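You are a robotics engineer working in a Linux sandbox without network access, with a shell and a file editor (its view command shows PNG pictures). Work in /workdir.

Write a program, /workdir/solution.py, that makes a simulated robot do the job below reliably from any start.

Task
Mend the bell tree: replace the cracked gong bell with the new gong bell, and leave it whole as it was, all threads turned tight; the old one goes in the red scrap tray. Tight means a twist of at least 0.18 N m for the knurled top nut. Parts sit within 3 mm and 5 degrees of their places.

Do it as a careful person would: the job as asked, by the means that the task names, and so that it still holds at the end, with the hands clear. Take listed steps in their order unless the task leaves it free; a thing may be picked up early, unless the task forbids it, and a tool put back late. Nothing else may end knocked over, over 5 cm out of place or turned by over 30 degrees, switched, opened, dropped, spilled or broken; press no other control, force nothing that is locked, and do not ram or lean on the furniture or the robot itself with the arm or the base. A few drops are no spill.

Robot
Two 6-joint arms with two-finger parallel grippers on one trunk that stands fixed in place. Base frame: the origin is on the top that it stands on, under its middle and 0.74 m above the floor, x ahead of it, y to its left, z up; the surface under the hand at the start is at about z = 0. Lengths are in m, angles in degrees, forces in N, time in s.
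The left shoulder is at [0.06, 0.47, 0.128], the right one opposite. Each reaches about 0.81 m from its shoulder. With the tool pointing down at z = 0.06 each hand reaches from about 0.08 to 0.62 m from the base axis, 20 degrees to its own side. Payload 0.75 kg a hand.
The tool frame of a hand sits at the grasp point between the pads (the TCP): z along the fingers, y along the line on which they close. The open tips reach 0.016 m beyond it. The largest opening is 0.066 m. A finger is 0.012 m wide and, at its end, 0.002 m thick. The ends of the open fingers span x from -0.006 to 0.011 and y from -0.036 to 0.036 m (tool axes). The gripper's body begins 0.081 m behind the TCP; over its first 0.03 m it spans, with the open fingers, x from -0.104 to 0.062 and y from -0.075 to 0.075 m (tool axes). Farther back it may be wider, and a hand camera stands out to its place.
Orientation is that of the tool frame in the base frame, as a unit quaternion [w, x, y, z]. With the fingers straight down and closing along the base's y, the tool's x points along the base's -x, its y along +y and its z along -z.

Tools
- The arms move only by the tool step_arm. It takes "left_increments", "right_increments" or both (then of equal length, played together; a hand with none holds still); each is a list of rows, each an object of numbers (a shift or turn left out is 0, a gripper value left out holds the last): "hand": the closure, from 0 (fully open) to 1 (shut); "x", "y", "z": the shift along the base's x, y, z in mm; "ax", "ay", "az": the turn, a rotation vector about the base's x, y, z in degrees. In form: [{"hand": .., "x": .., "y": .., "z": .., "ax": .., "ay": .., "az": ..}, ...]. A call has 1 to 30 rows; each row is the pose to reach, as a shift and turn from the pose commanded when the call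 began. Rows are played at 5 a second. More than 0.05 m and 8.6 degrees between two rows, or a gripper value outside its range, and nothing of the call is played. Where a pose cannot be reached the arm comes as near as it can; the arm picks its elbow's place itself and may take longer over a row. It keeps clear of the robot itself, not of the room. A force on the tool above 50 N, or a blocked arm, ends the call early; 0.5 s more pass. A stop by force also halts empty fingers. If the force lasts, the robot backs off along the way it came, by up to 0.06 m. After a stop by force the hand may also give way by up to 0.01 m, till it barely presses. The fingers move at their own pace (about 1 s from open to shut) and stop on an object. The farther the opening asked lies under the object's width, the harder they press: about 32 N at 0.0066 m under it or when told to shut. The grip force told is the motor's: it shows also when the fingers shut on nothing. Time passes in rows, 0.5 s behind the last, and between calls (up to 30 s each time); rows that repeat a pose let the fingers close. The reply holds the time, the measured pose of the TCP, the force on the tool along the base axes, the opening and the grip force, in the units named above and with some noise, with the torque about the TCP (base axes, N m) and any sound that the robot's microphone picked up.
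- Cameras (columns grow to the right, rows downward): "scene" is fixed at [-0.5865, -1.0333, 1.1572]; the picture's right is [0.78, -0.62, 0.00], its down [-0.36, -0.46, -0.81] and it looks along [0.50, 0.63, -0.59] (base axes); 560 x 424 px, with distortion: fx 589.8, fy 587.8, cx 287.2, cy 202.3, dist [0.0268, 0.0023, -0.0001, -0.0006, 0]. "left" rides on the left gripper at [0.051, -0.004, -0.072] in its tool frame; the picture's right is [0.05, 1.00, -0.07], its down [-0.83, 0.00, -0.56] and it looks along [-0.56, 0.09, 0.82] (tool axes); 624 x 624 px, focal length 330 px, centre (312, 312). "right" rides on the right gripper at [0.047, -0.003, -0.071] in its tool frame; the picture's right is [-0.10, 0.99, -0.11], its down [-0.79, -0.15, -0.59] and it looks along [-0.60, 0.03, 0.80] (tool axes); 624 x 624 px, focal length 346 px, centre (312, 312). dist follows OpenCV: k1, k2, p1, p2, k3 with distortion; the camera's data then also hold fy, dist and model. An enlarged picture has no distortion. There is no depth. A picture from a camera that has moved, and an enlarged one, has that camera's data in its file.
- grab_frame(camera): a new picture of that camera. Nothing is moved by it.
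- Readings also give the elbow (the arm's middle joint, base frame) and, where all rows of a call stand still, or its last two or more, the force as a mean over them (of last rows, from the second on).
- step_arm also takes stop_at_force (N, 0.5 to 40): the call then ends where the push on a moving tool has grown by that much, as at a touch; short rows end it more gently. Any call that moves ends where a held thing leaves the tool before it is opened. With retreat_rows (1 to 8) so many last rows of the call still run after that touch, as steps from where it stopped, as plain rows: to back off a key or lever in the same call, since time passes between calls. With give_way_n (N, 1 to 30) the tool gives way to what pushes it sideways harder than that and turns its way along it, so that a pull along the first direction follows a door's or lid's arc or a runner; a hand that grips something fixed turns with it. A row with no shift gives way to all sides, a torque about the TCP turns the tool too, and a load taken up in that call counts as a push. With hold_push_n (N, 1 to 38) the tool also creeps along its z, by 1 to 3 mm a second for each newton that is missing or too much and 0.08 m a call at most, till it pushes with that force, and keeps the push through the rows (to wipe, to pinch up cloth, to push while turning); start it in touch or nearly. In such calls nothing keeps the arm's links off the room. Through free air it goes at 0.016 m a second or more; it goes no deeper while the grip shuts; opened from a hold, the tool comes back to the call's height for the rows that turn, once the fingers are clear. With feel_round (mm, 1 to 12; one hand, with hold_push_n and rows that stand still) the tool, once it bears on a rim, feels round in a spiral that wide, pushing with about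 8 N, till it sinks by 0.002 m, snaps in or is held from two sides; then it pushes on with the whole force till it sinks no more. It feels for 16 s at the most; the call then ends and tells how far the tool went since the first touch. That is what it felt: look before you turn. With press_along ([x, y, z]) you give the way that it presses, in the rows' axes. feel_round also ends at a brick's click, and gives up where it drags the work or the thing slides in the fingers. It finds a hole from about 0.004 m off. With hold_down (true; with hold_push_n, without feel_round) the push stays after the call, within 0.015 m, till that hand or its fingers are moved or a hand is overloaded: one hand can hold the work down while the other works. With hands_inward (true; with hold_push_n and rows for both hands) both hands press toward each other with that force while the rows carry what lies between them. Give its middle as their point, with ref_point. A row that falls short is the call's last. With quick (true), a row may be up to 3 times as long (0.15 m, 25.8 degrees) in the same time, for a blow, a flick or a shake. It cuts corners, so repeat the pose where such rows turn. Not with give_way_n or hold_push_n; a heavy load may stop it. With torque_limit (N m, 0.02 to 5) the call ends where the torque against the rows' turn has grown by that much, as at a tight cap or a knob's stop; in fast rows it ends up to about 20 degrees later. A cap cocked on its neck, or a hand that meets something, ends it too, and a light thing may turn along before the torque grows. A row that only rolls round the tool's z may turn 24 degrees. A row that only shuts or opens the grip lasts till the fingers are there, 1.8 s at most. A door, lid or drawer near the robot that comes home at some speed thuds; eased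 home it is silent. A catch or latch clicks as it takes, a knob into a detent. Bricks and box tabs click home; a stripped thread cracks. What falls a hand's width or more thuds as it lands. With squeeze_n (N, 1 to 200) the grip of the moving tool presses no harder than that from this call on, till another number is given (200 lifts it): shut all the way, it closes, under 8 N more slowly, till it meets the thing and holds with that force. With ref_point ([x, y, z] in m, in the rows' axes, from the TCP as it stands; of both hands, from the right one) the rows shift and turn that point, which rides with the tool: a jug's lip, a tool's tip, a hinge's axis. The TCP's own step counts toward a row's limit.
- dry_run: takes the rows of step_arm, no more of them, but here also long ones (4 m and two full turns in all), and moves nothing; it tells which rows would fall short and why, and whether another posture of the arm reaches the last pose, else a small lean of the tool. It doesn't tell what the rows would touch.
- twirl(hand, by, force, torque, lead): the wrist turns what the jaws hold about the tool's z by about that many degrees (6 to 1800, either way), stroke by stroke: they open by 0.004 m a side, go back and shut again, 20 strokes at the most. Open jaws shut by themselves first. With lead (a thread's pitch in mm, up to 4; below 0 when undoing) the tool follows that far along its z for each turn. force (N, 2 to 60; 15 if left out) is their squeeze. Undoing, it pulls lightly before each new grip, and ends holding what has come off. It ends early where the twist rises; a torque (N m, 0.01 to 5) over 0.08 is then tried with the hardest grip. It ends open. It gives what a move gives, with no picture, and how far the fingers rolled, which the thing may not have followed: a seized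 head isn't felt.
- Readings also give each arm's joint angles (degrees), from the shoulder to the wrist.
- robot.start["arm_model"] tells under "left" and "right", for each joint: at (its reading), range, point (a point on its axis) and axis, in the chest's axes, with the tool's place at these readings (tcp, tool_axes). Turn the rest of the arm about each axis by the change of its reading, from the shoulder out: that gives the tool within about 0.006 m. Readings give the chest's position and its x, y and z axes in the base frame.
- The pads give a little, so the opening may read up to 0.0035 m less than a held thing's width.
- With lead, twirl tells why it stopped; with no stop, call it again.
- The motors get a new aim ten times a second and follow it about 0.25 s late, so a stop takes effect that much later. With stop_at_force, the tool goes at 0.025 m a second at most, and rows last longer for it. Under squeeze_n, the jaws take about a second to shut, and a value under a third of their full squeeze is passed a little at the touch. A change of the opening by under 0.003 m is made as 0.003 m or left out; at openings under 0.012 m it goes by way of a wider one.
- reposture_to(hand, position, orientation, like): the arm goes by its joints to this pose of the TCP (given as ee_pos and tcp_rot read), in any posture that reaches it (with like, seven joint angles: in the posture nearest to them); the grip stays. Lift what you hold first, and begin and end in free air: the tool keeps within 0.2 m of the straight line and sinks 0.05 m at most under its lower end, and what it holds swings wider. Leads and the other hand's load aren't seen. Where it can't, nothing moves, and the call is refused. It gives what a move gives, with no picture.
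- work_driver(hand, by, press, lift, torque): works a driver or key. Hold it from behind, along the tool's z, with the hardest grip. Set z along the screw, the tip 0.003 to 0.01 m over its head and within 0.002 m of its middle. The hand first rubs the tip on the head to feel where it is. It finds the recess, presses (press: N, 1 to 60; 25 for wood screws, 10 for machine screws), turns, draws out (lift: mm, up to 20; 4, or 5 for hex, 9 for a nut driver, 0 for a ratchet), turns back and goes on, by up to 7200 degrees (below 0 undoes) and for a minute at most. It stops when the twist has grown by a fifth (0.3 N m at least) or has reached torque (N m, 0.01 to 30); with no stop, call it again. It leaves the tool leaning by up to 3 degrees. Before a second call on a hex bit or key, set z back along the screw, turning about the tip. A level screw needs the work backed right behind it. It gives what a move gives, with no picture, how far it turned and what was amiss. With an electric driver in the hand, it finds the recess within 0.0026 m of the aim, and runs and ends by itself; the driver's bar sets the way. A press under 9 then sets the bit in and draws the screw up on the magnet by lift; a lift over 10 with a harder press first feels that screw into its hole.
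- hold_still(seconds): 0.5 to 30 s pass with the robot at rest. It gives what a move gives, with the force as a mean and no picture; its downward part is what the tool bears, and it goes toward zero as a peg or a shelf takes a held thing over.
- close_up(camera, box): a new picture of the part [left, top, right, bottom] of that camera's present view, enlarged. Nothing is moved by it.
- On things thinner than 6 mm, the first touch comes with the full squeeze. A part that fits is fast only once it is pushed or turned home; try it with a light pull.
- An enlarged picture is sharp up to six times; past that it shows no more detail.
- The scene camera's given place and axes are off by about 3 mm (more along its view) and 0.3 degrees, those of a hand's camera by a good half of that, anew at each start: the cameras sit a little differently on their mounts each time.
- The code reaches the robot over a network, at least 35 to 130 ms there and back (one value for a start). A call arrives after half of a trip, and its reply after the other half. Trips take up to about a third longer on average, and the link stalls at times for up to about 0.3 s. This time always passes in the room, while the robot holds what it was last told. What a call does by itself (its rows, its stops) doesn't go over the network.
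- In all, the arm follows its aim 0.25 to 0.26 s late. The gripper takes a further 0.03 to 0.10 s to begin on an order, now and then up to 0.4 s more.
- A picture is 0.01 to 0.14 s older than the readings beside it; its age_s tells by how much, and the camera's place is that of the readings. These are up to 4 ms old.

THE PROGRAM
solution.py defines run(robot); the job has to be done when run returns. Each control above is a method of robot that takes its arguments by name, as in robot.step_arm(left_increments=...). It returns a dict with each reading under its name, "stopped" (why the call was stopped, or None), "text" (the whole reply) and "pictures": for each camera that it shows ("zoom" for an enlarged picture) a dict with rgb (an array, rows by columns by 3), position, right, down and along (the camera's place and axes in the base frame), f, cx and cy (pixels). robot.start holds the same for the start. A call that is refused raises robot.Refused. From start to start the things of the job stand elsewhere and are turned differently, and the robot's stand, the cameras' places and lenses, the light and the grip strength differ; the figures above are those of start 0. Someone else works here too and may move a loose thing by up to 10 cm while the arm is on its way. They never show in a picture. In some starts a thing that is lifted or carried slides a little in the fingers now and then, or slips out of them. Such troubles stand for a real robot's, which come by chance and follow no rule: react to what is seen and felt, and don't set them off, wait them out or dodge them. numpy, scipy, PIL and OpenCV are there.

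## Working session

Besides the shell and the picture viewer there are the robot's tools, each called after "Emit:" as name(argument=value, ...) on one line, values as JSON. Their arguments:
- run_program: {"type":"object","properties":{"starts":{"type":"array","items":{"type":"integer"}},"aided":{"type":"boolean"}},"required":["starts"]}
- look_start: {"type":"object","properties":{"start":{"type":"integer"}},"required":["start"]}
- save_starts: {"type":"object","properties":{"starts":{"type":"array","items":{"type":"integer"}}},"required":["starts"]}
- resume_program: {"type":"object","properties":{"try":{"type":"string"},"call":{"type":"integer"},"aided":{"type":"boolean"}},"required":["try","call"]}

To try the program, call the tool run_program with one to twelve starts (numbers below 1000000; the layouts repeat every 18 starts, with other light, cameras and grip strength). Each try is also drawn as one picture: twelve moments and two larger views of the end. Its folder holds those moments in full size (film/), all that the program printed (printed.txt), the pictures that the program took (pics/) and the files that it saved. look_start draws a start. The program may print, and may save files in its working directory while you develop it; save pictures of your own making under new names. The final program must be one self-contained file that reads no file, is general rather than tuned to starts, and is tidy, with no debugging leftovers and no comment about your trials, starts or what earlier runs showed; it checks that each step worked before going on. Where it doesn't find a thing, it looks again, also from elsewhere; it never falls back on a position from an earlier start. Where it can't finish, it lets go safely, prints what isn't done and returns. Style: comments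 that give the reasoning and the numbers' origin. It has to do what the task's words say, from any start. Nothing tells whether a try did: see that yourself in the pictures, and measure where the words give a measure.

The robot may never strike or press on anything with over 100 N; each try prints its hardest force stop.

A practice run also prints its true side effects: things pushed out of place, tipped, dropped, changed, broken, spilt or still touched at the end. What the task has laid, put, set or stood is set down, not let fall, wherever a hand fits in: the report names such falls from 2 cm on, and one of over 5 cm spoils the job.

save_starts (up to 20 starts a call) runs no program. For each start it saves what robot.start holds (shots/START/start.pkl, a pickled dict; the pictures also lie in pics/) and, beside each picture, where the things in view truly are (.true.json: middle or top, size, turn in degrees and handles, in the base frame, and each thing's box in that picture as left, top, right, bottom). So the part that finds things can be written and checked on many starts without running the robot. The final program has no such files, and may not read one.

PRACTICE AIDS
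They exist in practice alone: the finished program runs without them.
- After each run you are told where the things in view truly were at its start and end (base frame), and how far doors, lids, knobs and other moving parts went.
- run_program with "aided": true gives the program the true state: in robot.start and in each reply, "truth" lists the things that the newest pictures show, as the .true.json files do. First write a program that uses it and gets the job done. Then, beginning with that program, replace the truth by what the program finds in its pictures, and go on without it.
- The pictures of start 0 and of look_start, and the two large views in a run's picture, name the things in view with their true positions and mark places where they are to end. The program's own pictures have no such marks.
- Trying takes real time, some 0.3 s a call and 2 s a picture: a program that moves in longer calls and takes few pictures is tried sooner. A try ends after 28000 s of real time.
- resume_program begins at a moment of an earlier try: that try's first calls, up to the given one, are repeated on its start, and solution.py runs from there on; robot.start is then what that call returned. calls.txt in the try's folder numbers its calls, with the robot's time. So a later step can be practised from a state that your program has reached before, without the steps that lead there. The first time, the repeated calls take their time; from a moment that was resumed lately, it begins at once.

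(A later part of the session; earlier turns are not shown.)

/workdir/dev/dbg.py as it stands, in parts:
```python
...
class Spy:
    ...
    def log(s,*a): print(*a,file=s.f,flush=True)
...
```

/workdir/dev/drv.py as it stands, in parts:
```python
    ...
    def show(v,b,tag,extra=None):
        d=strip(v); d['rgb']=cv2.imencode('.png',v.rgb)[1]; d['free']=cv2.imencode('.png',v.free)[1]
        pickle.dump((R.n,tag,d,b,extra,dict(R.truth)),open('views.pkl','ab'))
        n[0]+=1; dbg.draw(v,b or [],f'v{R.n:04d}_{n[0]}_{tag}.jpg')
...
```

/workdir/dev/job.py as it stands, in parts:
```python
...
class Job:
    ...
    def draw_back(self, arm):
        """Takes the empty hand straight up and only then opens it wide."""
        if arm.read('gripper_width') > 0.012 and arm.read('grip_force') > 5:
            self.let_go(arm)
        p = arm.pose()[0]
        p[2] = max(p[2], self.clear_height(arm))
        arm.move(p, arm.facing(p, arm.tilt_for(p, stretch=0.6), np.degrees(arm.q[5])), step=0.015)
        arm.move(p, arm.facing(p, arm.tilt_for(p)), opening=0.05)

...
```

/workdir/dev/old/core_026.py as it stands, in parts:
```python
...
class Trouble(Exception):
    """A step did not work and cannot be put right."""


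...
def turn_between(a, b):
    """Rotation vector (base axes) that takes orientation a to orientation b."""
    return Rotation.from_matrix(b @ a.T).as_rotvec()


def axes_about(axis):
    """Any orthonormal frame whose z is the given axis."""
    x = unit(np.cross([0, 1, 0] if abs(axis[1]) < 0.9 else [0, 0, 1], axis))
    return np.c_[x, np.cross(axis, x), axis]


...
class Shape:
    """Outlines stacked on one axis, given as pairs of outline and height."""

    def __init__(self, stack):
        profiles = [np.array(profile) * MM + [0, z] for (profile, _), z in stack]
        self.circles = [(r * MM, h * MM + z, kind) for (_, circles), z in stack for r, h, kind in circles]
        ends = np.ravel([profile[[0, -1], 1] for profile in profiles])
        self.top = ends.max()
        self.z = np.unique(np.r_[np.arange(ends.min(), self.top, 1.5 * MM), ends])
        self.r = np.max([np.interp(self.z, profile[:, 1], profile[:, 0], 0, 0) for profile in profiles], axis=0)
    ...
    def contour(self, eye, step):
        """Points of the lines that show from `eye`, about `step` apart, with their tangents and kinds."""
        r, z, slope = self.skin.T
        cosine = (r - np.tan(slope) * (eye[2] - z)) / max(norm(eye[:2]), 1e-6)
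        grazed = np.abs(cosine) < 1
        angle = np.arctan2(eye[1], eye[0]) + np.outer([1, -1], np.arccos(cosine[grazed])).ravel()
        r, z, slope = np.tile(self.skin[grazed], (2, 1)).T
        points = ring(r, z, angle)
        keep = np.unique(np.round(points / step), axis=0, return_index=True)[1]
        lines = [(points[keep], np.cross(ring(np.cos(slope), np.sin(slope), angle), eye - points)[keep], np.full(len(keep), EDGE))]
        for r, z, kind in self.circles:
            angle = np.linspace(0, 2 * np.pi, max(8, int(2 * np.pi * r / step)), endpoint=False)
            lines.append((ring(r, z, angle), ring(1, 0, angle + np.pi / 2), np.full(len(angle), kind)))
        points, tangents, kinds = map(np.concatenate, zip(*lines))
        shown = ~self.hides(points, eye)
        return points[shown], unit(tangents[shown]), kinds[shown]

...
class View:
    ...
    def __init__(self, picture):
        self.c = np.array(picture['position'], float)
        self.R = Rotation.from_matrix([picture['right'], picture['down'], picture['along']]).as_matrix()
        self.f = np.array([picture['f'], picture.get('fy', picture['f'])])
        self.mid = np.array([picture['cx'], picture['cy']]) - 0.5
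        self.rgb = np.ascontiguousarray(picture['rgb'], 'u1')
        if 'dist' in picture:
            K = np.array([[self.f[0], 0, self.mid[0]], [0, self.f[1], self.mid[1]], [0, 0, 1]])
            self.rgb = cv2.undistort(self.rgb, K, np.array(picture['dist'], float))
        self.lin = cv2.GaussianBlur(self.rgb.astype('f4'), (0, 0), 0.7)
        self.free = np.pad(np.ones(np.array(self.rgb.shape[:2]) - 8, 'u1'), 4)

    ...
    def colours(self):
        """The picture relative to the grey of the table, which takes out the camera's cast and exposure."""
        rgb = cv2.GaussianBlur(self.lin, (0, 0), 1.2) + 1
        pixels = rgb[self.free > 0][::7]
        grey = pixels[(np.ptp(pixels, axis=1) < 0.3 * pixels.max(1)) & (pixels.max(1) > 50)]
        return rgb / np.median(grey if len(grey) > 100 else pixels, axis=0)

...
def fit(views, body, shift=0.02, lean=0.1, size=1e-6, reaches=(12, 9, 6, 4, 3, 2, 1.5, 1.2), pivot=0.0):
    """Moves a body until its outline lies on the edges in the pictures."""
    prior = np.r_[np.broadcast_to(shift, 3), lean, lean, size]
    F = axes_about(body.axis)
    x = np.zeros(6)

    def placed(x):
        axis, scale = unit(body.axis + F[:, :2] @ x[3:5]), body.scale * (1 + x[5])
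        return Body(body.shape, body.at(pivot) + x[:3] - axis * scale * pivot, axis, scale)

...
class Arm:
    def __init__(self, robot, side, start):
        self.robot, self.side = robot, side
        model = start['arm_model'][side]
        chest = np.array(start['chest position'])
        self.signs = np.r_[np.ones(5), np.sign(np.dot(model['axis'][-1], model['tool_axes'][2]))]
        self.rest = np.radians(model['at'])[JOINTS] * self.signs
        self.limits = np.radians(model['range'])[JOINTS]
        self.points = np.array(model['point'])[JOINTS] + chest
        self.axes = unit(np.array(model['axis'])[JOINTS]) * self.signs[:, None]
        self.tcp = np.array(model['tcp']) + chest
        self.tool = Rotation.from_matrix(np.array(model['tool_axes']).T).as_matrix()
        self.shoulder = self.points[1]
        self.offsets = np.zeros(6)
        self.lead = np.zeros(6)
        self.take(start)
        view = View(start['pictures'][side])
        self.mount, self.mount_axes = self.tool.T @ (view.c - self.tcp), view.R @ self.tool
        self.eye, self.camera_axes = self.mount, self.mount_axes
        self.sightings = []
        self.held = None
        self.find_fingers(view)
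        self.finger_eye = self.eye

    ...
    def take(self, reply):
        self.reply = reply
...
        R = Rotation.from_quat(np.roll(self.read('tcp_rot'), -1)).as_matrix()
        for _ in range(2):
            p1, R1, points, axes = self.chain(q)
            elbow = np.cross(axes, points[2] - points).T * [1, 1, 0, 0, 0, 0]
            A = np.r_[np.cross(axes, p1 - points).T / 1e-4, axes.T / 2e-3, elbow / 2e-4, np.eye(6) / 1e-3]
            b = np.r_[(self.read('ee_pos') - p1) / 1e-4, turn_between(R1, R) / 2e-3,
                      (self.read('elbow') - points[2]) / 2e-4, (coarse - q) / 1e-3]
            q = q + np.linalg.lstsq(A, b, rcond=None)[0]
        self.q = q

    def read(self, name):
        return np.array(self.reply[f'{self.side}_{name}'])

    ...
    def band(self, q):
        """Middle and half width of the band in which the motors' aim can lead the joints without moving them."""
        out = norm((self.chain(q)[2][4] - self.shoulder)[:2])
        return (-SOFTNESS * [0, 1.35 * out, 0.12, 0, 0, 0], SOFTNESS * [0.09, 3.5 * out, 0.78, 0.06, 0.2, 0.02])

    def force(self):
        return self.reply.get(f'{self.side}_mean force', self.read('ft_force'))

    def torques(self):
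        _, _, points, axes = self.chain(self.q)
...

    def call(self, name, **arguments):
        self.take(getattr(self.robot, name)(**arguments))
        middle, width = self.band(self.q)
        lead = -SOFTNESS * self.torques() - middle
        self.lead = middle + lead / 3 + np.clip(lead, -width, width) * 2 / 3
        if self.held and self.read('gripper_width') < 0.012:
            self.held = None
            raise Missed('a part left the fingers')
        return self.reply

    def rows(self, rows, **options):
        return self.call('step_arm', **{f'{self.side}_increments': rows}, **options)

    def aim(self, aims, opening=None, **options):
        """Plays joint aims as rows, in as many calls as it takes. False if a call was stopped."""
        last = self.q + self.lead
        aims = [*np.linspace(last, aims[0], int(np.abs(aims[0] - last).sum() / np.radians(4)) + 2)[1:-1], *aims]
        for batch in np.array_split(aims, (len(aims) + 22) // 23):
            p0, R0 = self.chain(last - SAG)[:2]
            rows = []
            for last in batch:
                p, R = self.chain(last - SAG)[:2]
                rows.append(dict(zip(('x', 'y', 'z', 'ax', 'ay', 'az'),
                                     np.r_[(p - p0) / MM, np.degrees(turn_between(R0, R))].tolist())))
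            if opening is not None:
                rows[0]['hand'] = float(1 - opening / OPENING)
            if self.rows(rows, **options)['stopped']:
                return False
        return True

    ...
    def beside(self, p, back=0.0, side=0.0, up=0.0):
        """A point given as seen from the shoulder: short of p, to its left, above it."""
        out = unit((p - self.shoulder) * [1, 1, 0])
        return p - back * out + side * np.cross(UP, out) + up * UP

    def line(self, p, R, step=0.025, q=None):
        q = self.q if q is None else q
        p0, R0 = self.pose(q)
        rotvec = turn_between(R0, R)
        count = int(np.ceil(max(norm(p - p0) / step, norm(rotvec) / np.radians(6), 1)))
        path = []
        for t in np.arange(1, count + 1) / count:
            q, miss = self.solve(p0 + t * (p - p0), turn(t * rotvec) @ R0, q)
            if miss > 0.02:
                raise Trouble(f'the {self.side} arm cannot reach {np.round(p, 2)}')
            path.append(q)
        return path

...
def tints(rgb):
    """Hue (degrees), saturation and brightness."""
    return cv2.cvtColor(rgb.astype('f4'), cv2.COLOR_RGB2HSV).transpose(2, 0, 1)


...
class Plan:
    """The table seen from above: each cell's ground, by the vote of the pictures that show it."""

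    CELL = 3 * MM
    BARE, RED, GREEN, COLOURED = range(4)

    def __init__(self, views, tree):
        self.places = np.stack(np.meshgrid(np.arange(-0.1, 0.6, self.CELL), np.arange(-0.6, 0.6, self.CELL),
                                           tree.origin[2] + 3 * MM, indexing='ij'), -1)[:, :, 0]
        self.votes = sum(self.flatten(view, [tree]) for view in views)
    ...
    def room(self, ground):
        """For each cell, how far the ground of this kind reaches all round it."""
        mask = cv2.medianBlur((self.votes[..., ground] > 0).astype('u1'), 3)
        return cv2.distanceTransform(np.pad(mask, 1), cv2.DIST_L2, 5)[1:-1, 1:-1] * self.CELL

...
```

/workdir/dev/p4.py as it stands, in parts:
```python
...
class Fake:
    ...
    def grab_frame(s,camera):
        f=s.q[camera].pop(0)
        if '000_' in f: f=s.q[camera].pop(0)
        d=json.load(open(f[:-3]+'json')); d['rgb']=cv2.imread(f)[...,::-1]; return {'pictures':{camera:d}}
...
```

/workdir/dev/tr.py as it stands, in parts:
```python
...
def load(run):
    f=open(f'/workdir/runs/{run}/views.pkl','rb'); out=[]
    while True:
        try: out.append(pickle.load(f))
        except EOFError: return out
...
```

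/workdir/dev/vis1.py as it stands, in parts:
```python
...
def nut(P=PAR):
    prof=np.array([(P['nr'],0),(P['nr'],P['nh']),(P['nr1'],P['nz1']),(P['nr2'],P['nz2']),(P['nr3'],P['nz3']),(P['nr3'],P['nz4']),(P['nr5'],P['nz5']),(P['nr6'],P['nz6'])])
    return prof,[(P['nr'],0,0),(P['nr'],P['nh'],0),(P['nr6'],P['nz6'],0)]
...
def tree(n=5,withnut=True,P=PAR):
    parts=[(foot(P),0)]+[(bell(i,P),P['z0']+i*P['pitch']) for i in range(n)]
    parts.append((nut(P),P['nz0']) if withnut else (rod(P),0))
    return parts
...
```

```bash
cd /workdir/dev; cp core.py old/core_026.py; cp job.py old/job_026.py; cat > core.py <<'E'
"""Mends the bell tree: nut off, upper bells off, cracked bell to the red tray, new bell on, all back, nut tight.

Every part is a turned shape, so one picture gives its place and lean once its outline is laid on the picture's edges.
The joint readings are some degrees off, so each arm first calibrates itself on the tree, which is known to stand
upright. A bell's bore clears the rod by less than 1 mm, so the held part and the tree are measured in one picture
just before they meet, which cancels what error is left. Lengths are in m unless marked as mm.
"""
import copy

import cv2
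import numpy as np
from scipy.interpolate import PchipInterpolator
from scipy.optimize import least_squares
from scipy.spatial.transform import Rotation

MM = 0.001
UP = np.array([0.0, 0.0, 1.0])
norm = np.linalg.norm


class Trouble(Exception):
    """A step did not work and cannot be put right."""


class Missed(Trouble):
    """A part is not where it should be. It has to be looked for and taken anew."""


def unit(v):
    return v / norm(v, axis=-1, keepdims=True)


def flat(v):
    """Length as seen from above."""
    return norm(np.asarray(v)[..., :2], axis=-1)


def turn(rotvec):
    return cv2.Rodrigues(np.asarray(rotvec, float))[0]


def turn_between(a, b):
    """Rotation vector (base axes) that takes orientation a to orientation b."""
    return Rotation.from_matrix(b @ a.T).as_rotvec()


def axes_about(axis):
    """Any orthonormal frame whose z is the given axis."""
    x = unit(np.cross([0, 1, 0] if abs(axis[1]) < 0.9 else [0, 0, 1], axis))
    return np.c_[x, np.cross(axis, x), axis]


def ring(r, z, angle):
    return np.stack(np.broadcast_arrays(r * np.cos(angle), r * np.sin(angle), z), -1)


# ---------------------------------------------------------------------------------------------------------- Shapes
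# An outline is a profile of (radius, height) pairs and a list of the circles that show as lines on it. All are in
# mm, traced from hand camera pictures of a tree of middle size. The size of the tree at hand is measured as a factor.

EDGE, GROOVE = 0, 1
NUT = ([(12.65, 0), (12.65, 13.4), (7.8, 15.5), (5.95, 18.4), (8.8, 23.2), (8.8, 27.1), (3.9, 33), (1.45, 38.7)],
       [(12.65, 0, EDGE), (12.65, 13.4, EDGE), (1.45, 38.7, EDGE)])
FOOT = ([(61.2, 0), (62.7, 3.2), (62.7, 13), (61.2, 16.3), (52, 18), (49.1, 23)], [])
ROD = ([(3.9, 20), (3.9, 187.3), (2.85, 189)], [(2.85, 189, EDGE)])
# Heights over the table: the rod's tip, and the nut's underside when it is right down and when it leaves the thread.
ROD_TIP, NUT_DOWN, NUT_FREE = 189 * MM, 179 * MM, 186.4 * MM
# The height on the tree that a picture fixes best, whatever the error in its lean: the middle of the bells.
WAIST = 120 * MM


def bell(size):
    """Outline of a bell, from the largest (0) to the smallest (4). They differ only in how far the dome flares."""
    hub, flare = 9.7, 43.3 - 5.78 * size
    dome = [(1, 0), (0.981, 5), (0.901, 9), (0.767, 13), (0.598, 16), (0.383, 18.5), (0, 21.1)]
    dome = PchipInterpolator(range(7), dome)(np.linspace(0, 6, 13)) * [flare, 1] + [hub, 0]
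    return (np.r_[dome, [(hub, 33.4), (9.4, 33.8)]],
            [(hub + flare, 0, EDGE), (9.4, 33.8, EDGE), (4.35, 33.8, EDGE),
             (hub + 0.986 * flare, 3.8, GROOVE), (hub + 0.935 * flare, 7.46, GROOVE)])


class Shape:
    """Outlines stacked on one axis, given as pairs of outline and height."""

    def __init__(self, stack):
        profiles = [np.array(profile) * MM + [0, z] for (profile, _), z in stack]
        self.circles = [(r * MM, h * MM + z, kind) for (_, circles), z in stack for r, h, kind in circles]
        ends = np.ravel([profile[[0, -1], 1] for profile in profiles])
        self.top = ends.max()
        self.z = np.unique(np.r_[np.arange(ends.min(), self.top, 1.5 * MM), ends])
        self.r = np.max([np.interp(self.z, profile[:, 1], profile[:, 0], 0, 0) for profile in profiles], axis=0)
        # The skin as rows of radius, height and slope of the normal. A corner counts with every slope it spans.
        skin = []
        for profile in profiles:
            sides = np.diff(profile, axis=0)
            slopes = np.arctan2(-sides[:, 0], sides[:, 1])
            for corner, side, slope, following in zip(profile, sides, slopes, np.r_[slopes[1:], slopes[-1]]):
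                skin += [(*(corner + t * side), slope) for t in np.linspace(0, 1, int(norm(side) / (0.3 * MM)) + 2)]
                skin += [(*(corner + side), angle) for angle in np.arange(slope, following, 0.004)]
        self.skin = np.array(skin)

    def contour(self, eye, step):
        """Points of the lines that show from `eye`, about `step` apart, with their tangents and kinds."""
        # The silhouette runs where the line of sight is square to the skin's normal.
        r, z, slope = self.skin.T
        cosine = (r - np.tan(slope) * (eye[2] - z)) / max(flat(eye), 1e-6)
        grazed = np.abs(cosine) < 1
        angle = np.arctan2(eye[1], eye[0]) + np.outer([1, -1], np.arccos(cosine[grazed])).ravel()
        r, z, slope = np.tile(self.skin[grazed], (2, 1)).T
        points, normals = ring(r, z, angle), ring(np.cos(slope), np.sin(slope), angle)
        keep = np.unique(np.round(points / step), axis=0, return_index=True)[1]
        lines = [(points[keep], np.cross(normals, eye - points)[keep], np.full(len(keep), EDGE))]
        for r, z, kind in self.circles:
            angle = np.linspace(0, 2 * np.pi, max(8, int(2 * np.pi * r / step)), endpoint=False)
            lines.append((ring(r, z, angle), ring(1, 0, angle + np.pi / 2), np.full(len(angle), kind)))
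        points, tangents, kinds = map(np.concatenate, zip(*lines))
        shown = ~self.hides(points, eye)
        return points[shown], unit(tangents[shown]), kinds[shown]

    def hides(self, points, eye):
        """For each point, whether the line from it to the eye passes through the shape."""
        t = (self.z - points[:, 2:]) / (eye[2] - points[:, 2:] + 1e-9)
        x, y = (points[:, [i]] + t * (eye[i] - points[:, [i]]) for i in (0, 1))
        return ((t > 1e-4) & (t < 1) & (np.hypot(x, y) < self.r - 0.3 * MM)).any(1)


class Body:
    """A shape at a place: the middle of its underside, its axis and its size.

    After a fit, `match` is the share of its outline that lies on clear edges and `shown` the share that is in view.
    """

    def __init__(self, shape, origin, axis=UP, scale=1.0):
        self.shape, self.origin, self.axis = shape, np.array(origin, float), np.array(axis, float)
        self.scale, self.match, self.shown = scale, 0.0, 0.0

    def moved(self, p, R=np.eye(3)):
        return Body(self.shape, p + R @ self.origin, R @ self.axis, self.scale)

    def seen_from(self, p, R):
        """The body in the frame that has this pose."""
        return self.moved(-R.T @ p, R.T)

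    def hull(self, margin=0.0):
        r, z = self.shape.r[:, None] * self.scale + margin, self.shape.z[:, None] * self.scale
        return self.origin + ring(r, z, np.arange(32) * np.pi / 16).reshape(-1, 3) @ axes_about(self.axis).T

    def at(self, height):
        return self.origin + self.axis * self.scale * height


# -------------------------------------------------------------------------------------------------------- Pictures

OPENING = 0.066
# Corners of a finger as its own camera sees it, in tool axes with y counted from the pad's face: a point up the outer
# edge, the three corners of the tip, and a point up the pad's far edge. Triangulated from pictures at several openings.
FINGER = MM * np.array([[13.12, 10.29, -3.29], [9.14, 1.42, 16.71], [9.14, -0.1, 16.71], [-0.62, -0.24, 16.46],
                        [-9.69, 2.29, -8.54]])
# The middle of the pads' last centimetre, which is what holds a bell's hub.
PAD = MM * np.array([3.5, 0, 11.5])


class View:
    """A hand camera's picture, with the camera's place `c`, its axes `R` and a mask of the pixels that count."""

    def __init__(self, picture):
        self.c = np.array(picture['position'], float)
        self.R = Rotation.from_matrix([picture['right'], picture['down'], picture['along']]).as_matrix()
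        self.f = picture['f']
        self.mid = np.array([picture['cx'], picture['cy']]) - 0.5
        self.rgb = cv2.GaussianBlur(np.array(picture['rgb'], 'f4'), (0, 0), 0.7)
        self.free = np.pad(np.ones(np.array(self.rgb.shape[:2]) - 8, 'u1'), 4)
        self.q = self.clarity = None

    def px(self, points):
        d = (points - self.c) @ self.R.T
        return self.mid + self.f * d[..., :2] / np.maximum(d[..., 2:], 1e-3)

    def ray(self, uv):
        return unit(np.r_[(np.asarray(uv, float) - self.mid) / self.f, 1] @ self.R)

    def on_level(self, uv, z):
        d = self.ray(uv)
        return self.c + d * (z - self.c[2]) / min(d[2], -1e-3)

    def sample(self, uv, image=None):
        uv = uv.astype('f4')
        return cv2.remap(self.rgb if image is None else image, uv[..., 0], uv[..., 1], cv2.INTER_LINEAR,
                         borderMode=cv2.BORDER_REPLICATE)

    def shows(self, uv):
        uv = np.clip(np.round(uv), 0, np.array(self.free.shape[::-1]) - 1).astype(int)
        return self.free[uv[..., 1], uv[..., 0]] > 0

    def colours(self):
        """The picture relative to the grey of the table, which takes out the camera's cast and exposure."""
        rgb = cv2.GaussianBlur(self.rgb, (0, 0), 1.2) + 1
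        pixels = rgb[self.free > 0][::7]
        grey = pixels[(np.ptp(pixels, axis=1) < 0.3 * pixels.max(1)) & (pixels.max(1) > 50)]
        return rgb / np.median(grey if len(grey) > 100 else pixels, axis=0)

    def unshaded(self):
        """The view with all pixels equally bright, so that shadows and grooves make no edges."""
        view = copy.copy(self)
        view.rgb = 500 * (self.rgb + 5) / (self.rgb + 5).sum(2, keepdims=True)
        return view

    def blank(self, points):
        cv2.fillPoly(self.free, [np.round(self.px(points)).astype('i4')], 0)

    def without(self, *bodies):
        view = copy.copy(self)
        view.free = self.free.copy()
        for body in bodies:
            outline = np.clip(np.round(self.px(body.hull(1.5 * MM))), -9999, 9999).astype('i4')
            cv2.fillConvexPoly(view.free, cv2.convexHull(outline), 0)
        return view


def edges(view, body, reach):
    """Looks for the body's outline in a picture, about `reach` pixels to either side of where it is expected.

    For a point every 5 pixels it gives the way across the line, how far along that the edge is, and how clear.
    """
    F = axes_about(body.axis)
    eye = F.T @ (view.c - body.origin) / body.scale
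    step = max(0.4 * MM, 5 * norm(eye - UP * body.shape.top * 0.7) / view.f)
    points, tangents, kinds = body.shape.contour(eye, step)
    points = body.origin + body.scale * points @ F.T
    seen = view.shows(view.px(points))
    if seen.sum() < 10:
        return None
    points, tangents, kinds = points[seen], tangents[seen], kinds[seen]
    uv = view.px(points)
    along = unit(view.px(points + 1e-4 * tangents @ F.T) - uv)
    across = along[:, ::-1] * [-1, 1]
    k = np.arange(-np.ceil(2 * reach) - 2, np.ceil(2 * reach) + 2.1, 0.5)
    line = uv[:, None] + k[:, None] * across[:, None]
    rgb = np.mean([view.sample(line + a * along[:, None]) for a in (-2, -1, 0, 1, 2)], axis=0)
    # An edge is a step in colour over 2 pixels, a groove a dark line 4 pixels wide. Both count against the brightness.
    grey = rgb.sum(2)
    groove = np.maximum(0, np.minimum(grey[:, 8:], grey[:, :-8]) - grey[:, 4:-4])
    g = np.where(kinds[:, None] == GROOVE, groove, norm(rgb[:, 6:-2] - rgb[:, 2:-6], axis=2))
    g /= rgb.mean((1, 2))[:, None] + 20
    k, before, here, after = k[5:-5], g[:, :-2], g[:, 1:-1], g[:, 2:]
    # A contrast of 0.15 stands well above the grain and counts as half clear.
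    clear = ((here >= after) & (here > before)) * here ** 2 / (here ** 2 + 0.15 ** 2)
    best = np.arange(len(uv)), (clear * (1 + here) * np.exp(-0.5 * (k / reach) ** 2)).argmax(1)
    vertex = (after - before)[best] / ((2 * here - before - after)[best] + 1e-9)
    return dict(points=points, kinds=kinds, uv=uv, across=across, gap=k[best[1]] + 0.25 * np.clip(vertex, -1, 1),
                clear=clear[best], shown=seen.mean())


# Reaches in pixels for the rounds of a fit: the coarse ones catch the outline, the fine ones settle it.
COARSE, FINE = (12, 9, 6, 4), (3, 2, 1.5, 1.2)
FIXED = 1e-5


def fit(view, body, reaches, shift, lean, pivot):
    """Moves a body until its outline lies on the picture's edges.

    `shift` and `lean` (radians) tell how far off the given place may be; it leans about the height `pivot`.
    """
    prior = np.r_[np.broadcast_to(shift, 3), lean, lean]
    F = axes_about(body.axis)
    x = np.zeros(5)
    now = body.moved(0)
    for reach in reaches:
        found = edges(view, now, reach)
        if not found:
            return body.moved(0)
        points, gap = found['points'], found['gap']
        lever = points - now.at(pivot)
        motions = [*np.eye(3), np.cross(F[:, 1], lever), np.cross(-F[:, 0], lever)]
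        A = np.array([((view.px(points + 1e-5 * m) - found['uv']) * found['across']).sum(1) for m in motions]).T / 1e-5
        dx = np.zeros(5)
        # Edges that do not agree with the rest lose their weight. Neighbours err alike, so four count as one.
        for width in np.geomspace(reach, max(0.5, reach / 4), 5):
            w = found['clear'] / (1 + ((gap - A @ dx) / width) ** 2) ** 2 / 4
            dx = np.linalg.solve((A.T * w) @ A + np.diag(prior ** -2.0), (A.T * w) @ gap - x / prior ** 2)
        x += dx
        axis = unit(body.axis + F[:, :2] @ x[3:])
        now = Body(body.shape, body.at(pivot) + x[:3] - axis * body.scale * pivot, axis, body.scale)
        now.match = float(np.mean(found['clear'] * np.exp(-0.5 * (1.5 * (gap - A @ dx) / reach) ** 2)))
        now.shown = found['shown']
    return now


def best_of(bodies):
    return max(bodies, key=lambda body: body.match, default=None)


def best_fit(view, guesses, **freedom):
    """The best fit from any of the guesses. Each is also caught by colour alone, in case a shadow draws it off."""
    return best_of(fit(view, fit(first, guess, COARSE, **freedom), FINE, **freedom)
                   for first in (view, view.unshaded()) for guess in guesses)


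def slide(view, body, span):
    """Slides the body's outline over the picture, up to `span` pixels each way, to where most edges run along it."""
    found = edges(view, body, 1)
    if not found:
        return body
    image = cv2.GaussianBlur(np.log(view.rgb + 20), (0, 0), 1.0)
    gx, gy = cv2.Sobel(image, cv2.CV_32F, 1, 0) / 4, cv2.Sobel(image, cv2.CV_32F, 0, 1) / 4
    total = (gx ** 2 + gy ** 2).sum(2) + 0.1 ** 2
    ways = np.round(np.arctan2(*found['across'].T[::-1]) / (np.pi / 8)).astype(int) % 8
    size = 2 * span + 1
    score = np.zeros((size, size), 'f4')
    for way in range(8):
        agree = ((gx * np.cos(way * np.pi / 8) + gy * np.sin(way * np.pi / 8)) ** 2).sum(2) / total
        agree = cv2.GaussianBlur(cv2.dilate((agree ** 3 * view.free).astype('f4'), np.ones((3, 3))), (0, 0), 1.5)
        agree = np.pad(agree, span, constant_values=0.05)
        for u, v in np.round(found['uv'][(ways == way) & (found['kinds'] == EDGE)]).astype(int):
            score += agree[v:v + size, u:u + size]
    v, u = np.unravel_index(score.argmax(), score.shape)
    centre = found['uv'].mean(0)
    Q = turn(np.cross(view.ray(centre), view.ray(centre + [u - span, v - span])))
    return body.moved(view.c - Q @ view.c, Q)


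def tints(rgb):
    """Hue (degrees), saturation and brightness."""
    return cv2.cvtColor(rgb.astype('f4'), cv2.COLOR_RGB2HSV).transpose(2, 0, 1)


def disc(radius):
    return cv2.getStructuringElement(cv2.MORPH_ELLIPSE, (2 * int(radius) + 1,) * 2)


def brass_patches(view, radius):
    """Middles of the patches with the hue of brass (about 50 degrees) and at least this radius, largest first."""
    hue, saturation, value = tints(view.colours())
    brass = ((hue > 28) & (hue < 70) & (saturation > 0.35) & (value > 0.15)).astype('u1') * view.free
    brass = cv2.morphologyEx(brass, cv2.MORPH_CLOSE, disc(radius / 2 + 1))
    _, _, stats, centres = cv2.connectedComponentsWithStats(cv2.morphologyEx(brass, cv2.MORPH_OPEN, disc(radius)))
    return [centres[i + 1] for i in np.argsort(-stats[1:, cv2.CC_STAT_AREA])]


class Plan:
    """The table seen from above: each cell's ground, by the vote of the pictures that show it."""

    CELL = 3 * MM
    BARE, RED, GREEN, COLOURED = range(4)

    def __init__(self, views, tree):
        # It spans all that the hands reach, on a level halfway between the table and the trays' floors.
        x, y = np.arange(-0.1, 0.6, self.CELL), np.arange(-0.6, 0.6, self.CELL)
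        self.places = np.stack(np.meshgrid(x, y, tree.origin[2] + 3 * MM, indexing='ij'), -1)[:, :, 0]
        self.votes = sum(self.flatten(view, [tree]) for view in views)

    def flatten(self, view, standing):
        uv = view.px(self.places)
        hue, saturation, value = tints(view.sample(uv, view.colours()))
        # Bare table is grey and even. Its speckles and soft shadows stay under a step of 14 percent.
        step = cv2.morphologyEx(np.log(value + 0.05), cv2.MORPH_GRADIENT, disc(1))
        bare = (saturation < 0.2) & (value > 0.35) & (cv2.dilate(step, disc(1)) < 0.14)
        red = ((hue > 320) | (hue < 16)) & (saturation > 0.3)
        green = (hue > 100) & (hue < 200) & (saturation > 0.2)
        # From lower than 30 degrees, things hide too much of the ground behind them.
        seen = view.without(*standing).shows(uv) & (unit(self.places - view.c)[..., 2] < -0.5)
        return np.where(np.dstack([bare, red, green, saturation > 0.3]), 1, -1) * seen[..., None]

    def renew(self, view, standing, spot, radius):
        """Takes in a new picture of the ground round a spot. The hand's shadow lies on it, so only colour counts."""
        votes = self.flatten(view, standing)
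        votes[..., self.BARE] = np.minimum(self.votes[..., self.BARE], -votes[..., self.COLOURED])
        fresh = (votes[..., self.RED] != 0) & (self.distance(spot) < radius)
        self.votes[fresh] = votes[fresh]

    def distance(self, spot):
        return flat(self.places - spot)

    def room(self, ground):
        """For each cell, how far the ground of this kind reaches all round it."""
        mask = cv2.medianBlur((self.votes[..., ground] > 0).astype('u1'), 3)
        return cv2.distanceTransform(np.pad(mask, 1), cv2.DIST_L2, 5)[1:-1, 1:-1] * self.CELL

    def room_at(self, ground, spot):
        return self.room(ground).flat[self.distance(spot).argmin()]

    def best(self, merit):
        return self.places[np.unravel_index(merit.argmax(), merit.shape)].copy()


# ------------------------------------------------------------------------------------------------------------ Arms

# Of the seven joint readings, the third is a dummy.
JOINTS = [0, 1, 3, 4, 5, 6]
# The joints are springs with friction. From how the joint readings trail their aims: the give per N m, and how far the
# aim stands from the pose that the rows count from.
SOFTNESS = np.radians([1.3, 0.46, 0.52, 2.0, 0.95, 4.0])
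SAG = np.radians([0, 0.5, -0.6, 0, 1.2, 0])
# Friction alone shows as up to 5 N in the upward force reading, so more than this is a touch.
TOUCH = 8
# Spread of the errors that the calibration allows for: the six joint readings (the wrist has most of the stated 2 to
# 6 degrees), then the camera's turn and shift on its bracket.
ERRORS = np.r_[np.radians([1.5, 0.4, 0.4, 3, 3, 2, 0.15, 0.15, 0.15]), [0.3 * MM] * 3]


class Arm:
    """One arm and its camera. Poses (p, R) are where the tool truly is, as far as the calibration tells."""

    def __init__(self, robot, side):
        self.robot, self.side = robot, side
        model = robot.start['arm_model'][side]
        chest = np.array(robot.start['chest position'])
        # The arms are mirrored. Here the last joint of both counts clockwise from behind, the way that tightens.
        self.signs = np.r_[np.ones(5), np.sign(np.dot(model['axis'][-1], model['tool_axes'][2]))]
        self.rest = np.radians(model['at'])[JOINTS] * self.signs
        self.limits = np.radians(model['range'])[JOINTS]
        self.points = np.array(model['point'])[JOINTS] + chest
        self.axes = unit(np.array(model['axis'])[JOINTS]) * self.signs[:, None]
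        self.tcp = np.array(model['tcp']) + chest
        self.tool = Rotation.from_matrix(np.array(model['tool_axes']).T).as_matrix()
        self.shoulder = self.points[1]
        self.offsets = np.zeros(6)  # true joint angles less their readings
        self.lead = np.zeros(6)  # the motors' aim less the readings
        self.held = None  # the part in the fingers, as a body in the tool frame
        self.sightings = []  # views of the tree, each with the tree as a body in the camera's frame
        self.clarity = 0.5  # the match that the tree gives in this camera, which goes by its sharpness and light
        self.take(robot.start)
        view = View(robot.start['pictures'][side])
        self.mount, self.mount_axes = self.tool.T @ (view.c - self.tcp), view.R @ self.tool
        self.eye = self.finger_eye = self.find_fingers(view)
        self.camera_axes = self.mount_axes

    def find_fingers(self, view):
        """The camera's place in the tool frame, from where the edges of the dark, open fingers show."""
        points, along = [], []
        for a, b, count in zip(FINGER, FINGER[1:], (16, 2, 8, 16)):
            points += [a + (b - a) * (i + 1) / (count + 1) + [0, OPENING / 2, 0] for i in range(count)]
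            along += [unit(b - a)] * count
        points, along = np.r_[points, np.multiply(points, [1, -1, 1])], np.r_[along, np.multiply(along, [-1, 1, -1])]
        view.c, view.R = self.mount, self.mount_axes
        stiffness = (2 * MM) ** -2  # the given place is good to about 2 mm
        for reach in (16, 12, 8, 5, 3, 2):
            uv = view.px(points)
            outward = unit(view.px(points + 1e-4 * along) - uv)[:, ::-1] * [-1, 1]
            k = np.arange(-2 * reach, 2 * reach + 0.1, 0.5)
            grey = view.sample(uv[:, None] + k[:, None] * outward[:, None]).mean(2)
            rise, k = grey[:, 2:] - grey[:, :-2], k[1:-1]
            best = (rise / (grey[:, :-2] + 10) * np.exp(-0.5 * (k / reach) ** 2)).argmax(1)
            near = np.maximum(rise, 0) ** 2 * (np.abs(k - k[best, None]) < 2.6) + 1e-9
            gap, steep = (near * k).sum(1) / near.sum(1), near.max(1)
            A = np.array([((view.px(points - 1e-5 * e) - uv) * outward).sum(1) for e in np.eye(3)]).T / 1e-5
            dx = np.zeros(3)
            for width in (reach, reach / 2, reach / 3):
                w = steep / (steep + 25) / (1 + ((gap - A @ dx) / width) ** 2) ** 2
                dx = np.linalg.solve((A.T * w) @ A + stiffness * np.eye(3),
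                                     (A.T * w) @ gap - stiffness * (view.c - self.mount))
            view.c = view.c + dx
        return view.c

    # Where the arm is

    def chain(self, q):
        """The tool's pose at these joint angles, and each joint's place and axis."""
        R, t, points, axes = np.eye(3), np.zeros(3), [], []
        for point, axis, angle in zip(self.points, self.axes, q - self.rest):
            points.append(R @ point + t)
            axes.append(R @ axis)
            R = R @ turn(axis * angle)
            t = points[-1] - R @ point
        return R @ self.tcp + t, R @ self.tool, np.array(points), np.array(axes)

    def solve(self, p, R, q):
        """Joint readings near q at which the tool truly has this pose, and by how much they miss it."""
        for _ in range(60):
            p1, R1, points, axes = self.chain(q + self.offsets)
            error = np.r_[p - p1, 0.2 * turn_between(R1, R)]  # a turn counts at the hand's length
            if norm(error) < 1e-5:
                break
            J = np.r_[np.cross(axes, p1 - points).T, 0.2 * axes.T]
            dq = np.linalg.solve(J.T @ J + 1e-5 * np.eye(6), J.T @ error)
            q = np.clip(q + dq / max(1, np.abs(dq).max() / 0.3), *self.limits.T)
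        return q, norm(error)

    def take(self, reply):
        """Takes in a reply. Its joint angles are rounded to 0.1 degrees, so the tool's and elbow's places refine them."""
        self.reply = reply
        q = coarse = np.radians(self.read('joint angles'))[JOINTS] * self.signs
        R = Rotation.from_quat(np.roll(self.read('tcp_rot'), -1)).as_matrix()
        for _ in range(2):
            p1, R1, points, axes = self.chain(q)
            elbow = np.cross(axes, points[2] - points).T * [1, 1, 0, 0, 0, 0]
            A = np.r_[np.cross(axes, p1 - points).T / 1e-4, axes.T / 2e-3, elbow / 2e-4, np.eye(6) / 1e-3]
            b = np.r_[(self.read('ee_pos') - p1) / 1e-4, turn_between(R1, R) / 2e-3,
                      (self.read('elbow') - points[2]) / 2e-4, (coarse - q) / 1e-3]
            q = q + np.linalg.lstsq(A, b, rcond=None)[0]
        self.q = q

    def read(self, name):
        return np.array(self.reply[f'{self.side}_{name}'])

    def pose(self, q=None):
        return self.chain((self.q if q is None else q) + self.offsets)[:2]

    def rolled(self):
        return np.degrees(self.q[5])

    def force(self):
        return self.reply.get(f'{self.side}_mean force', self.read('ft_force'))

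    def torques(self):
        """What the readings of force and torque come to in each joint."""
        _, _, points, axes = self.chain(self.q)
        return np.cross(axes, points[4] - points) @ self.force() + axes @ self.read('wrist_torque')

    def band(self, q):
        """Middle and half width of the band in which the motors' aim can lead the joints without moving them.

        The torques (N m) are what the readings show in free air. Those of the shoulder grow with its load.
        """
        out = flat(self.chain(q)[2][4] - self.shoulder)
        return -SOFTNESS * [0, 1.35 * out, 0.12, 0, 0, 0], SOFTNESS * [0.09, 3.5 * out, 0.78, 0.06, 0.2, 0.02]

    # Poses

    def facing(self, p, tilt=0.0, roll=0.0):
        """Tool orientation at p: fingers down and leaning away from the shoulder by tilt, camera toward the shoulder."""
        azimuth = np.arctan2(*(p - self.shoulder)[1::-1])
        down = np.diag([-1.0, 1, -1])
        return turn(UP * azimuth) @ turn([0, -np.radians(tilt), 0]) @ down @ turn(UP * np.radians(roll))

    def tilt_for(self, *points, stretch=0.575):
        """Least tilt that keeps the wrist within `stretch` of the shoulder at these points, so the elbow stays bent."""
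        length = norm(self.tcp - self.points[4])
        for tilt in range(60):
            if all(norm(p - length * self.facing(p, tilt)[:, 2] - self.shoulder) <= stretch for p in points):
                break
        return tilt

    def beside(self, p, back=0.0, side=0.0, up=0.0):
        """A point given as seen from the shoulder: short of p, to its left, above it."""
        out = unit((p - self.shoulder) * [1, 1, 0])
        return p - back * out + side * np.cross(UP, out) + up * UP

    def line(self, p, R, step=0.025, q=None):
        """Joint readings along the straight way to a pose, in steps that stay well within a row's limits."""
        q = self.q if q is None else q
        p0, R0 = self.pose(q)
        rotvec = turn_between(R0, R)
        count = int(np.ceil(max(norm(p - p0) / step, norm(rotvec) / np.radians(6), 1)))
        path = []
        for t in np.arange(1, count + 1) / count:
            q, miss = self.solve(p0 + t * (p - p0), turn(t * rotvec) @ R0, q)
            if miss > 0.02:
                raise Trouble(f'the {self.side} arm cannot reach {np.round(p, 2)}')
            path.append(q)
        return path

    # Moving

    def rows(self, rows, **options):
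        self.take(self.robot.step_arm(**{f'{self.side}_increments': rows}, **options))
        # The torques tell where the aim now stands. Beyond the friction band they grow three times as fast.
        middle, width = self.band(self.q)
        lead = -SOFTNESS * self.torques() - middle
        self.lead = middle + lead / 3 + np.clip(lead, -width, width) * 2 / 3
        if self.held and self.read('gripper_width') < 0.012:  # no part is thinner than 18 mm where it is held
            self.held = None
            raise Missed('a part left the fingers')
        return self.reply

    def aim(self, aims, opening=None):
        """Plays joint aims as rows, in as many calls as it takes. False if a call was stopped."""
        last = self.q + self.lead
        aims = [*np.linspace(last, aims[0], int(np.abs(aims[0] - last).sum() / np.radians(4)) + 2)[1:-1], *aims]
        for batch in np.array_split(aims, (len(aims) + 22) // 23):  # 23 rows stay under half a turn
            p0, R0 = self.chain(last - SAG)[:2]
            rows = []
            for last in batch:
                p, R = self.chain(last - SAG)[:2]
                row = np.r_[(p - p0) / MM, np.degrees(turn_between(R0, R))]
                rows.append(dict(zip(('x', 'y', 'z', 'ax', 'ay', 'az'), row.tolist())))
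            if opening is not None:
                rows[0]['hand'] = 1 - opening / OPENING
            if self.rows(rows)['stopped']:
                return False
        return True

    def play(self, path, wait=2, opening=None):
        """Takes the joints along a path. Each aim runs ahead by the joint's friction, so that the joint arrives."""
        aims, last, way = [], self.q, np.zeros(6)
        for q in path:
            way = np.clip(way + (q - last) / np.radians(0.02), -1, 1)
            middle, width = self.band(q)
            aims.append(q + middle + way * width)
            last = q
        if self.aim(aims + aims[-1:] * wait, opening):
            # A joint that has moved, on purpose or not, rests at its band's edge. That is surer than the torques.
            dragged = np.sign(self.q - last) * (np.abs(self.q - last) > np.radians([0.04, 0.04, 0.06, 0.1, 0.06, 0.2]))
            self.lead = middle + np.where(way == 0, dragged, way) * width

    def move(self, p, R=None, step=0.025, **options):
        self.play(self.line(p, self.pose()[1] if R is None else R, step), **options)

    def settle(self, p, R, point, across):
        """Corrects the pose until this point of the tool is within `across` of its place, and 1 mm in height.

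        A move of all joints scatters by half a millimetre, so the last of it is left to the base and the wrist,
        which have the least friction. The demands ease with each try.
        """
        for slack in np.linspace(1, 2, 12):
            p1, R1, points, axes = self.chain(self.q + self.offsets)
            if self.force()[2] > TOUCH:  # the fingertips stand on something: stay above it
                p = np.r_[p[:2], max(p[2], p1[2] + 1.5 * MM)]
            error = p + R @ point - p1 - R1 @ point
            levers = np.cross(axes, p1 + R1 @ point - points)[[0, 4], :2]
            dq = np.linalg.solve(levers.T, error[:2])
            dq *= np.abs(dq) * norm(levers, axis=1) > across * slack
            if abs(error[2]) > MM * slack or norm(turn_between(R1, R) - axes[4] * dq[1]) > np.radians(0.7) * slack:
                self.move(p, R)
            elif dq.any():
                self.play([self.q + [dq[0], 0, 0, 0, dq[1], 0]])
            else:
                return

    def roll(self, to=None, push=0.0, wait=2):
        """Rolls the hand to this angle of the last joint, while the motors push down with this force.

        The push is shared out among the joints as a force, not a shift, since 4 N from the side would tip the tree.
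        """
        p, _, points, axes = self.chain(self.q)
        first = self.q + self.band(self.q)[0] - push * SOFTNESS * np.cross(axes, p - points)[:, 2]
        last = np.r_[first[:5], first[5] if to is None else np.radians(to)]
        self.aim([*np.linspace(first, last, int(abs(last[5] - first[5]) / np.radians(7.5)) + 2), *[last] * wait])

    def grip(self, opening):
        """Moves the fingers with the joints slack, so that the arm neither shoves a part nor springs off it."""
        self.play([self.q], wait=4, opening=opening)
        self.rows([{'hand': 1 - opening / OPENING}] * 3)
        return self.read('gripper_width')

    def let_go(self):
        """Opens to 45 mm, which leaves 10 mm on either side of the nut."""
        self.held = None
        self.play([self.q])
        self.grip(0.045)

    # The camera

    def look(self):
        """A new view, placed by the calibration, with the fingers masked out."""
        view = View(self.robot.grab_frame(camera=self.side)['pictures'][self.side])
        R = view.R.T @ self.mount_axes
        view.q = self.solve(view.c - R @ self.mount, R, self.q - self.offsets)[0] + self.offsets
        view.c, view.R, view.clarity = self.eye, self.camera_axes, self.clarity
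        outer, *tip, inner = FINGER + [0, self.read('gripper_width') / 2, 0]
        # The fingers' edges are drawn on beyond the picture's border, and the mask is 0.7 mm wider all round.
        knuckle, root = tip[0] + 1.6 * (outer - tip[0]), tip[2] + 2.6 * (inner - tip[2])
        outline = np.array([knuckle + [0, 0.1, 0], knuckle, *tip, root, root + [-0.03, 0.1, 0]])
        outline += 0.7 * MM * np.array([[1, 1, 1, 1, -1, -1, 0], [0, 0, 0, -1, -1, -1, 0], [0, 0, 1, 1, 1, 0, 0]]).T
        for mirror in (1, -1):
            view.blank(outline * [1, mirror, 1])
        return self.place(view)

    def place(self, view):
        p, R = self.pose(view.q)
        view.c, view.R = p + R @ self.eye, self.camera_axes @ R.T
        return view

    def correct(self, errors):
        """Applies a calibration. The camera turns about the pads, so that the fingers stay where they were seen."""
        Q = turn(errors[6:9])
        self.offsets = errors[:6]
        self.eye = PAD + Q @ (self.finger_eye - PAD) + errors[9:]
        self.camera_axes = self.mount_axes @ Q.T


def calibrate(arms, tree):
    """Finds the arms' errors, and the tree's place and size, at which all sightings show one upright tree.

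    Gives each sighting's worst misfit, in units of what a picture tells: 0.3 mm across, 0.7 mm in depth, 3 mrad in lean.
    """
    def misfit(x):
        rows = [[(x[3] - 1) / 0.04], x[4:]]
        for arm, errors in zip(arms, x[4:].reshape(-1, 12)):
            arm.correct(errors * ERRORS)
            for view, seen in arm.sightings:
                arm.place(view)
                waist = seen.at(WAIST) * x[3] / seen.scale
                off = view.R @ (x[:3] + x[3] * WAIST * UP - view.c) - waist
                rows += [off @ axes_about(unit(waist)) / MM / [0.3, 0.3, 0.7], (seen.axis @ view.R)[:2] / 0.003]
        return np.concatenate(rows)

    x = least_squares(misfit, np.r_[tree.origin[:2], 0, 1, np.zeros(12 * len(arms))], x_scale='jac').x
    x = least_squares(misfit, x, loss='soft_l1', f_scale=2, x_scale='jac').x
    tree.origin, tree.scale = x[:3], x[3]
    return np.abs(misfit(x)[len(x) - 3:].reshape(-1, 5)).max(1)
E
```

```text
(no output)
```

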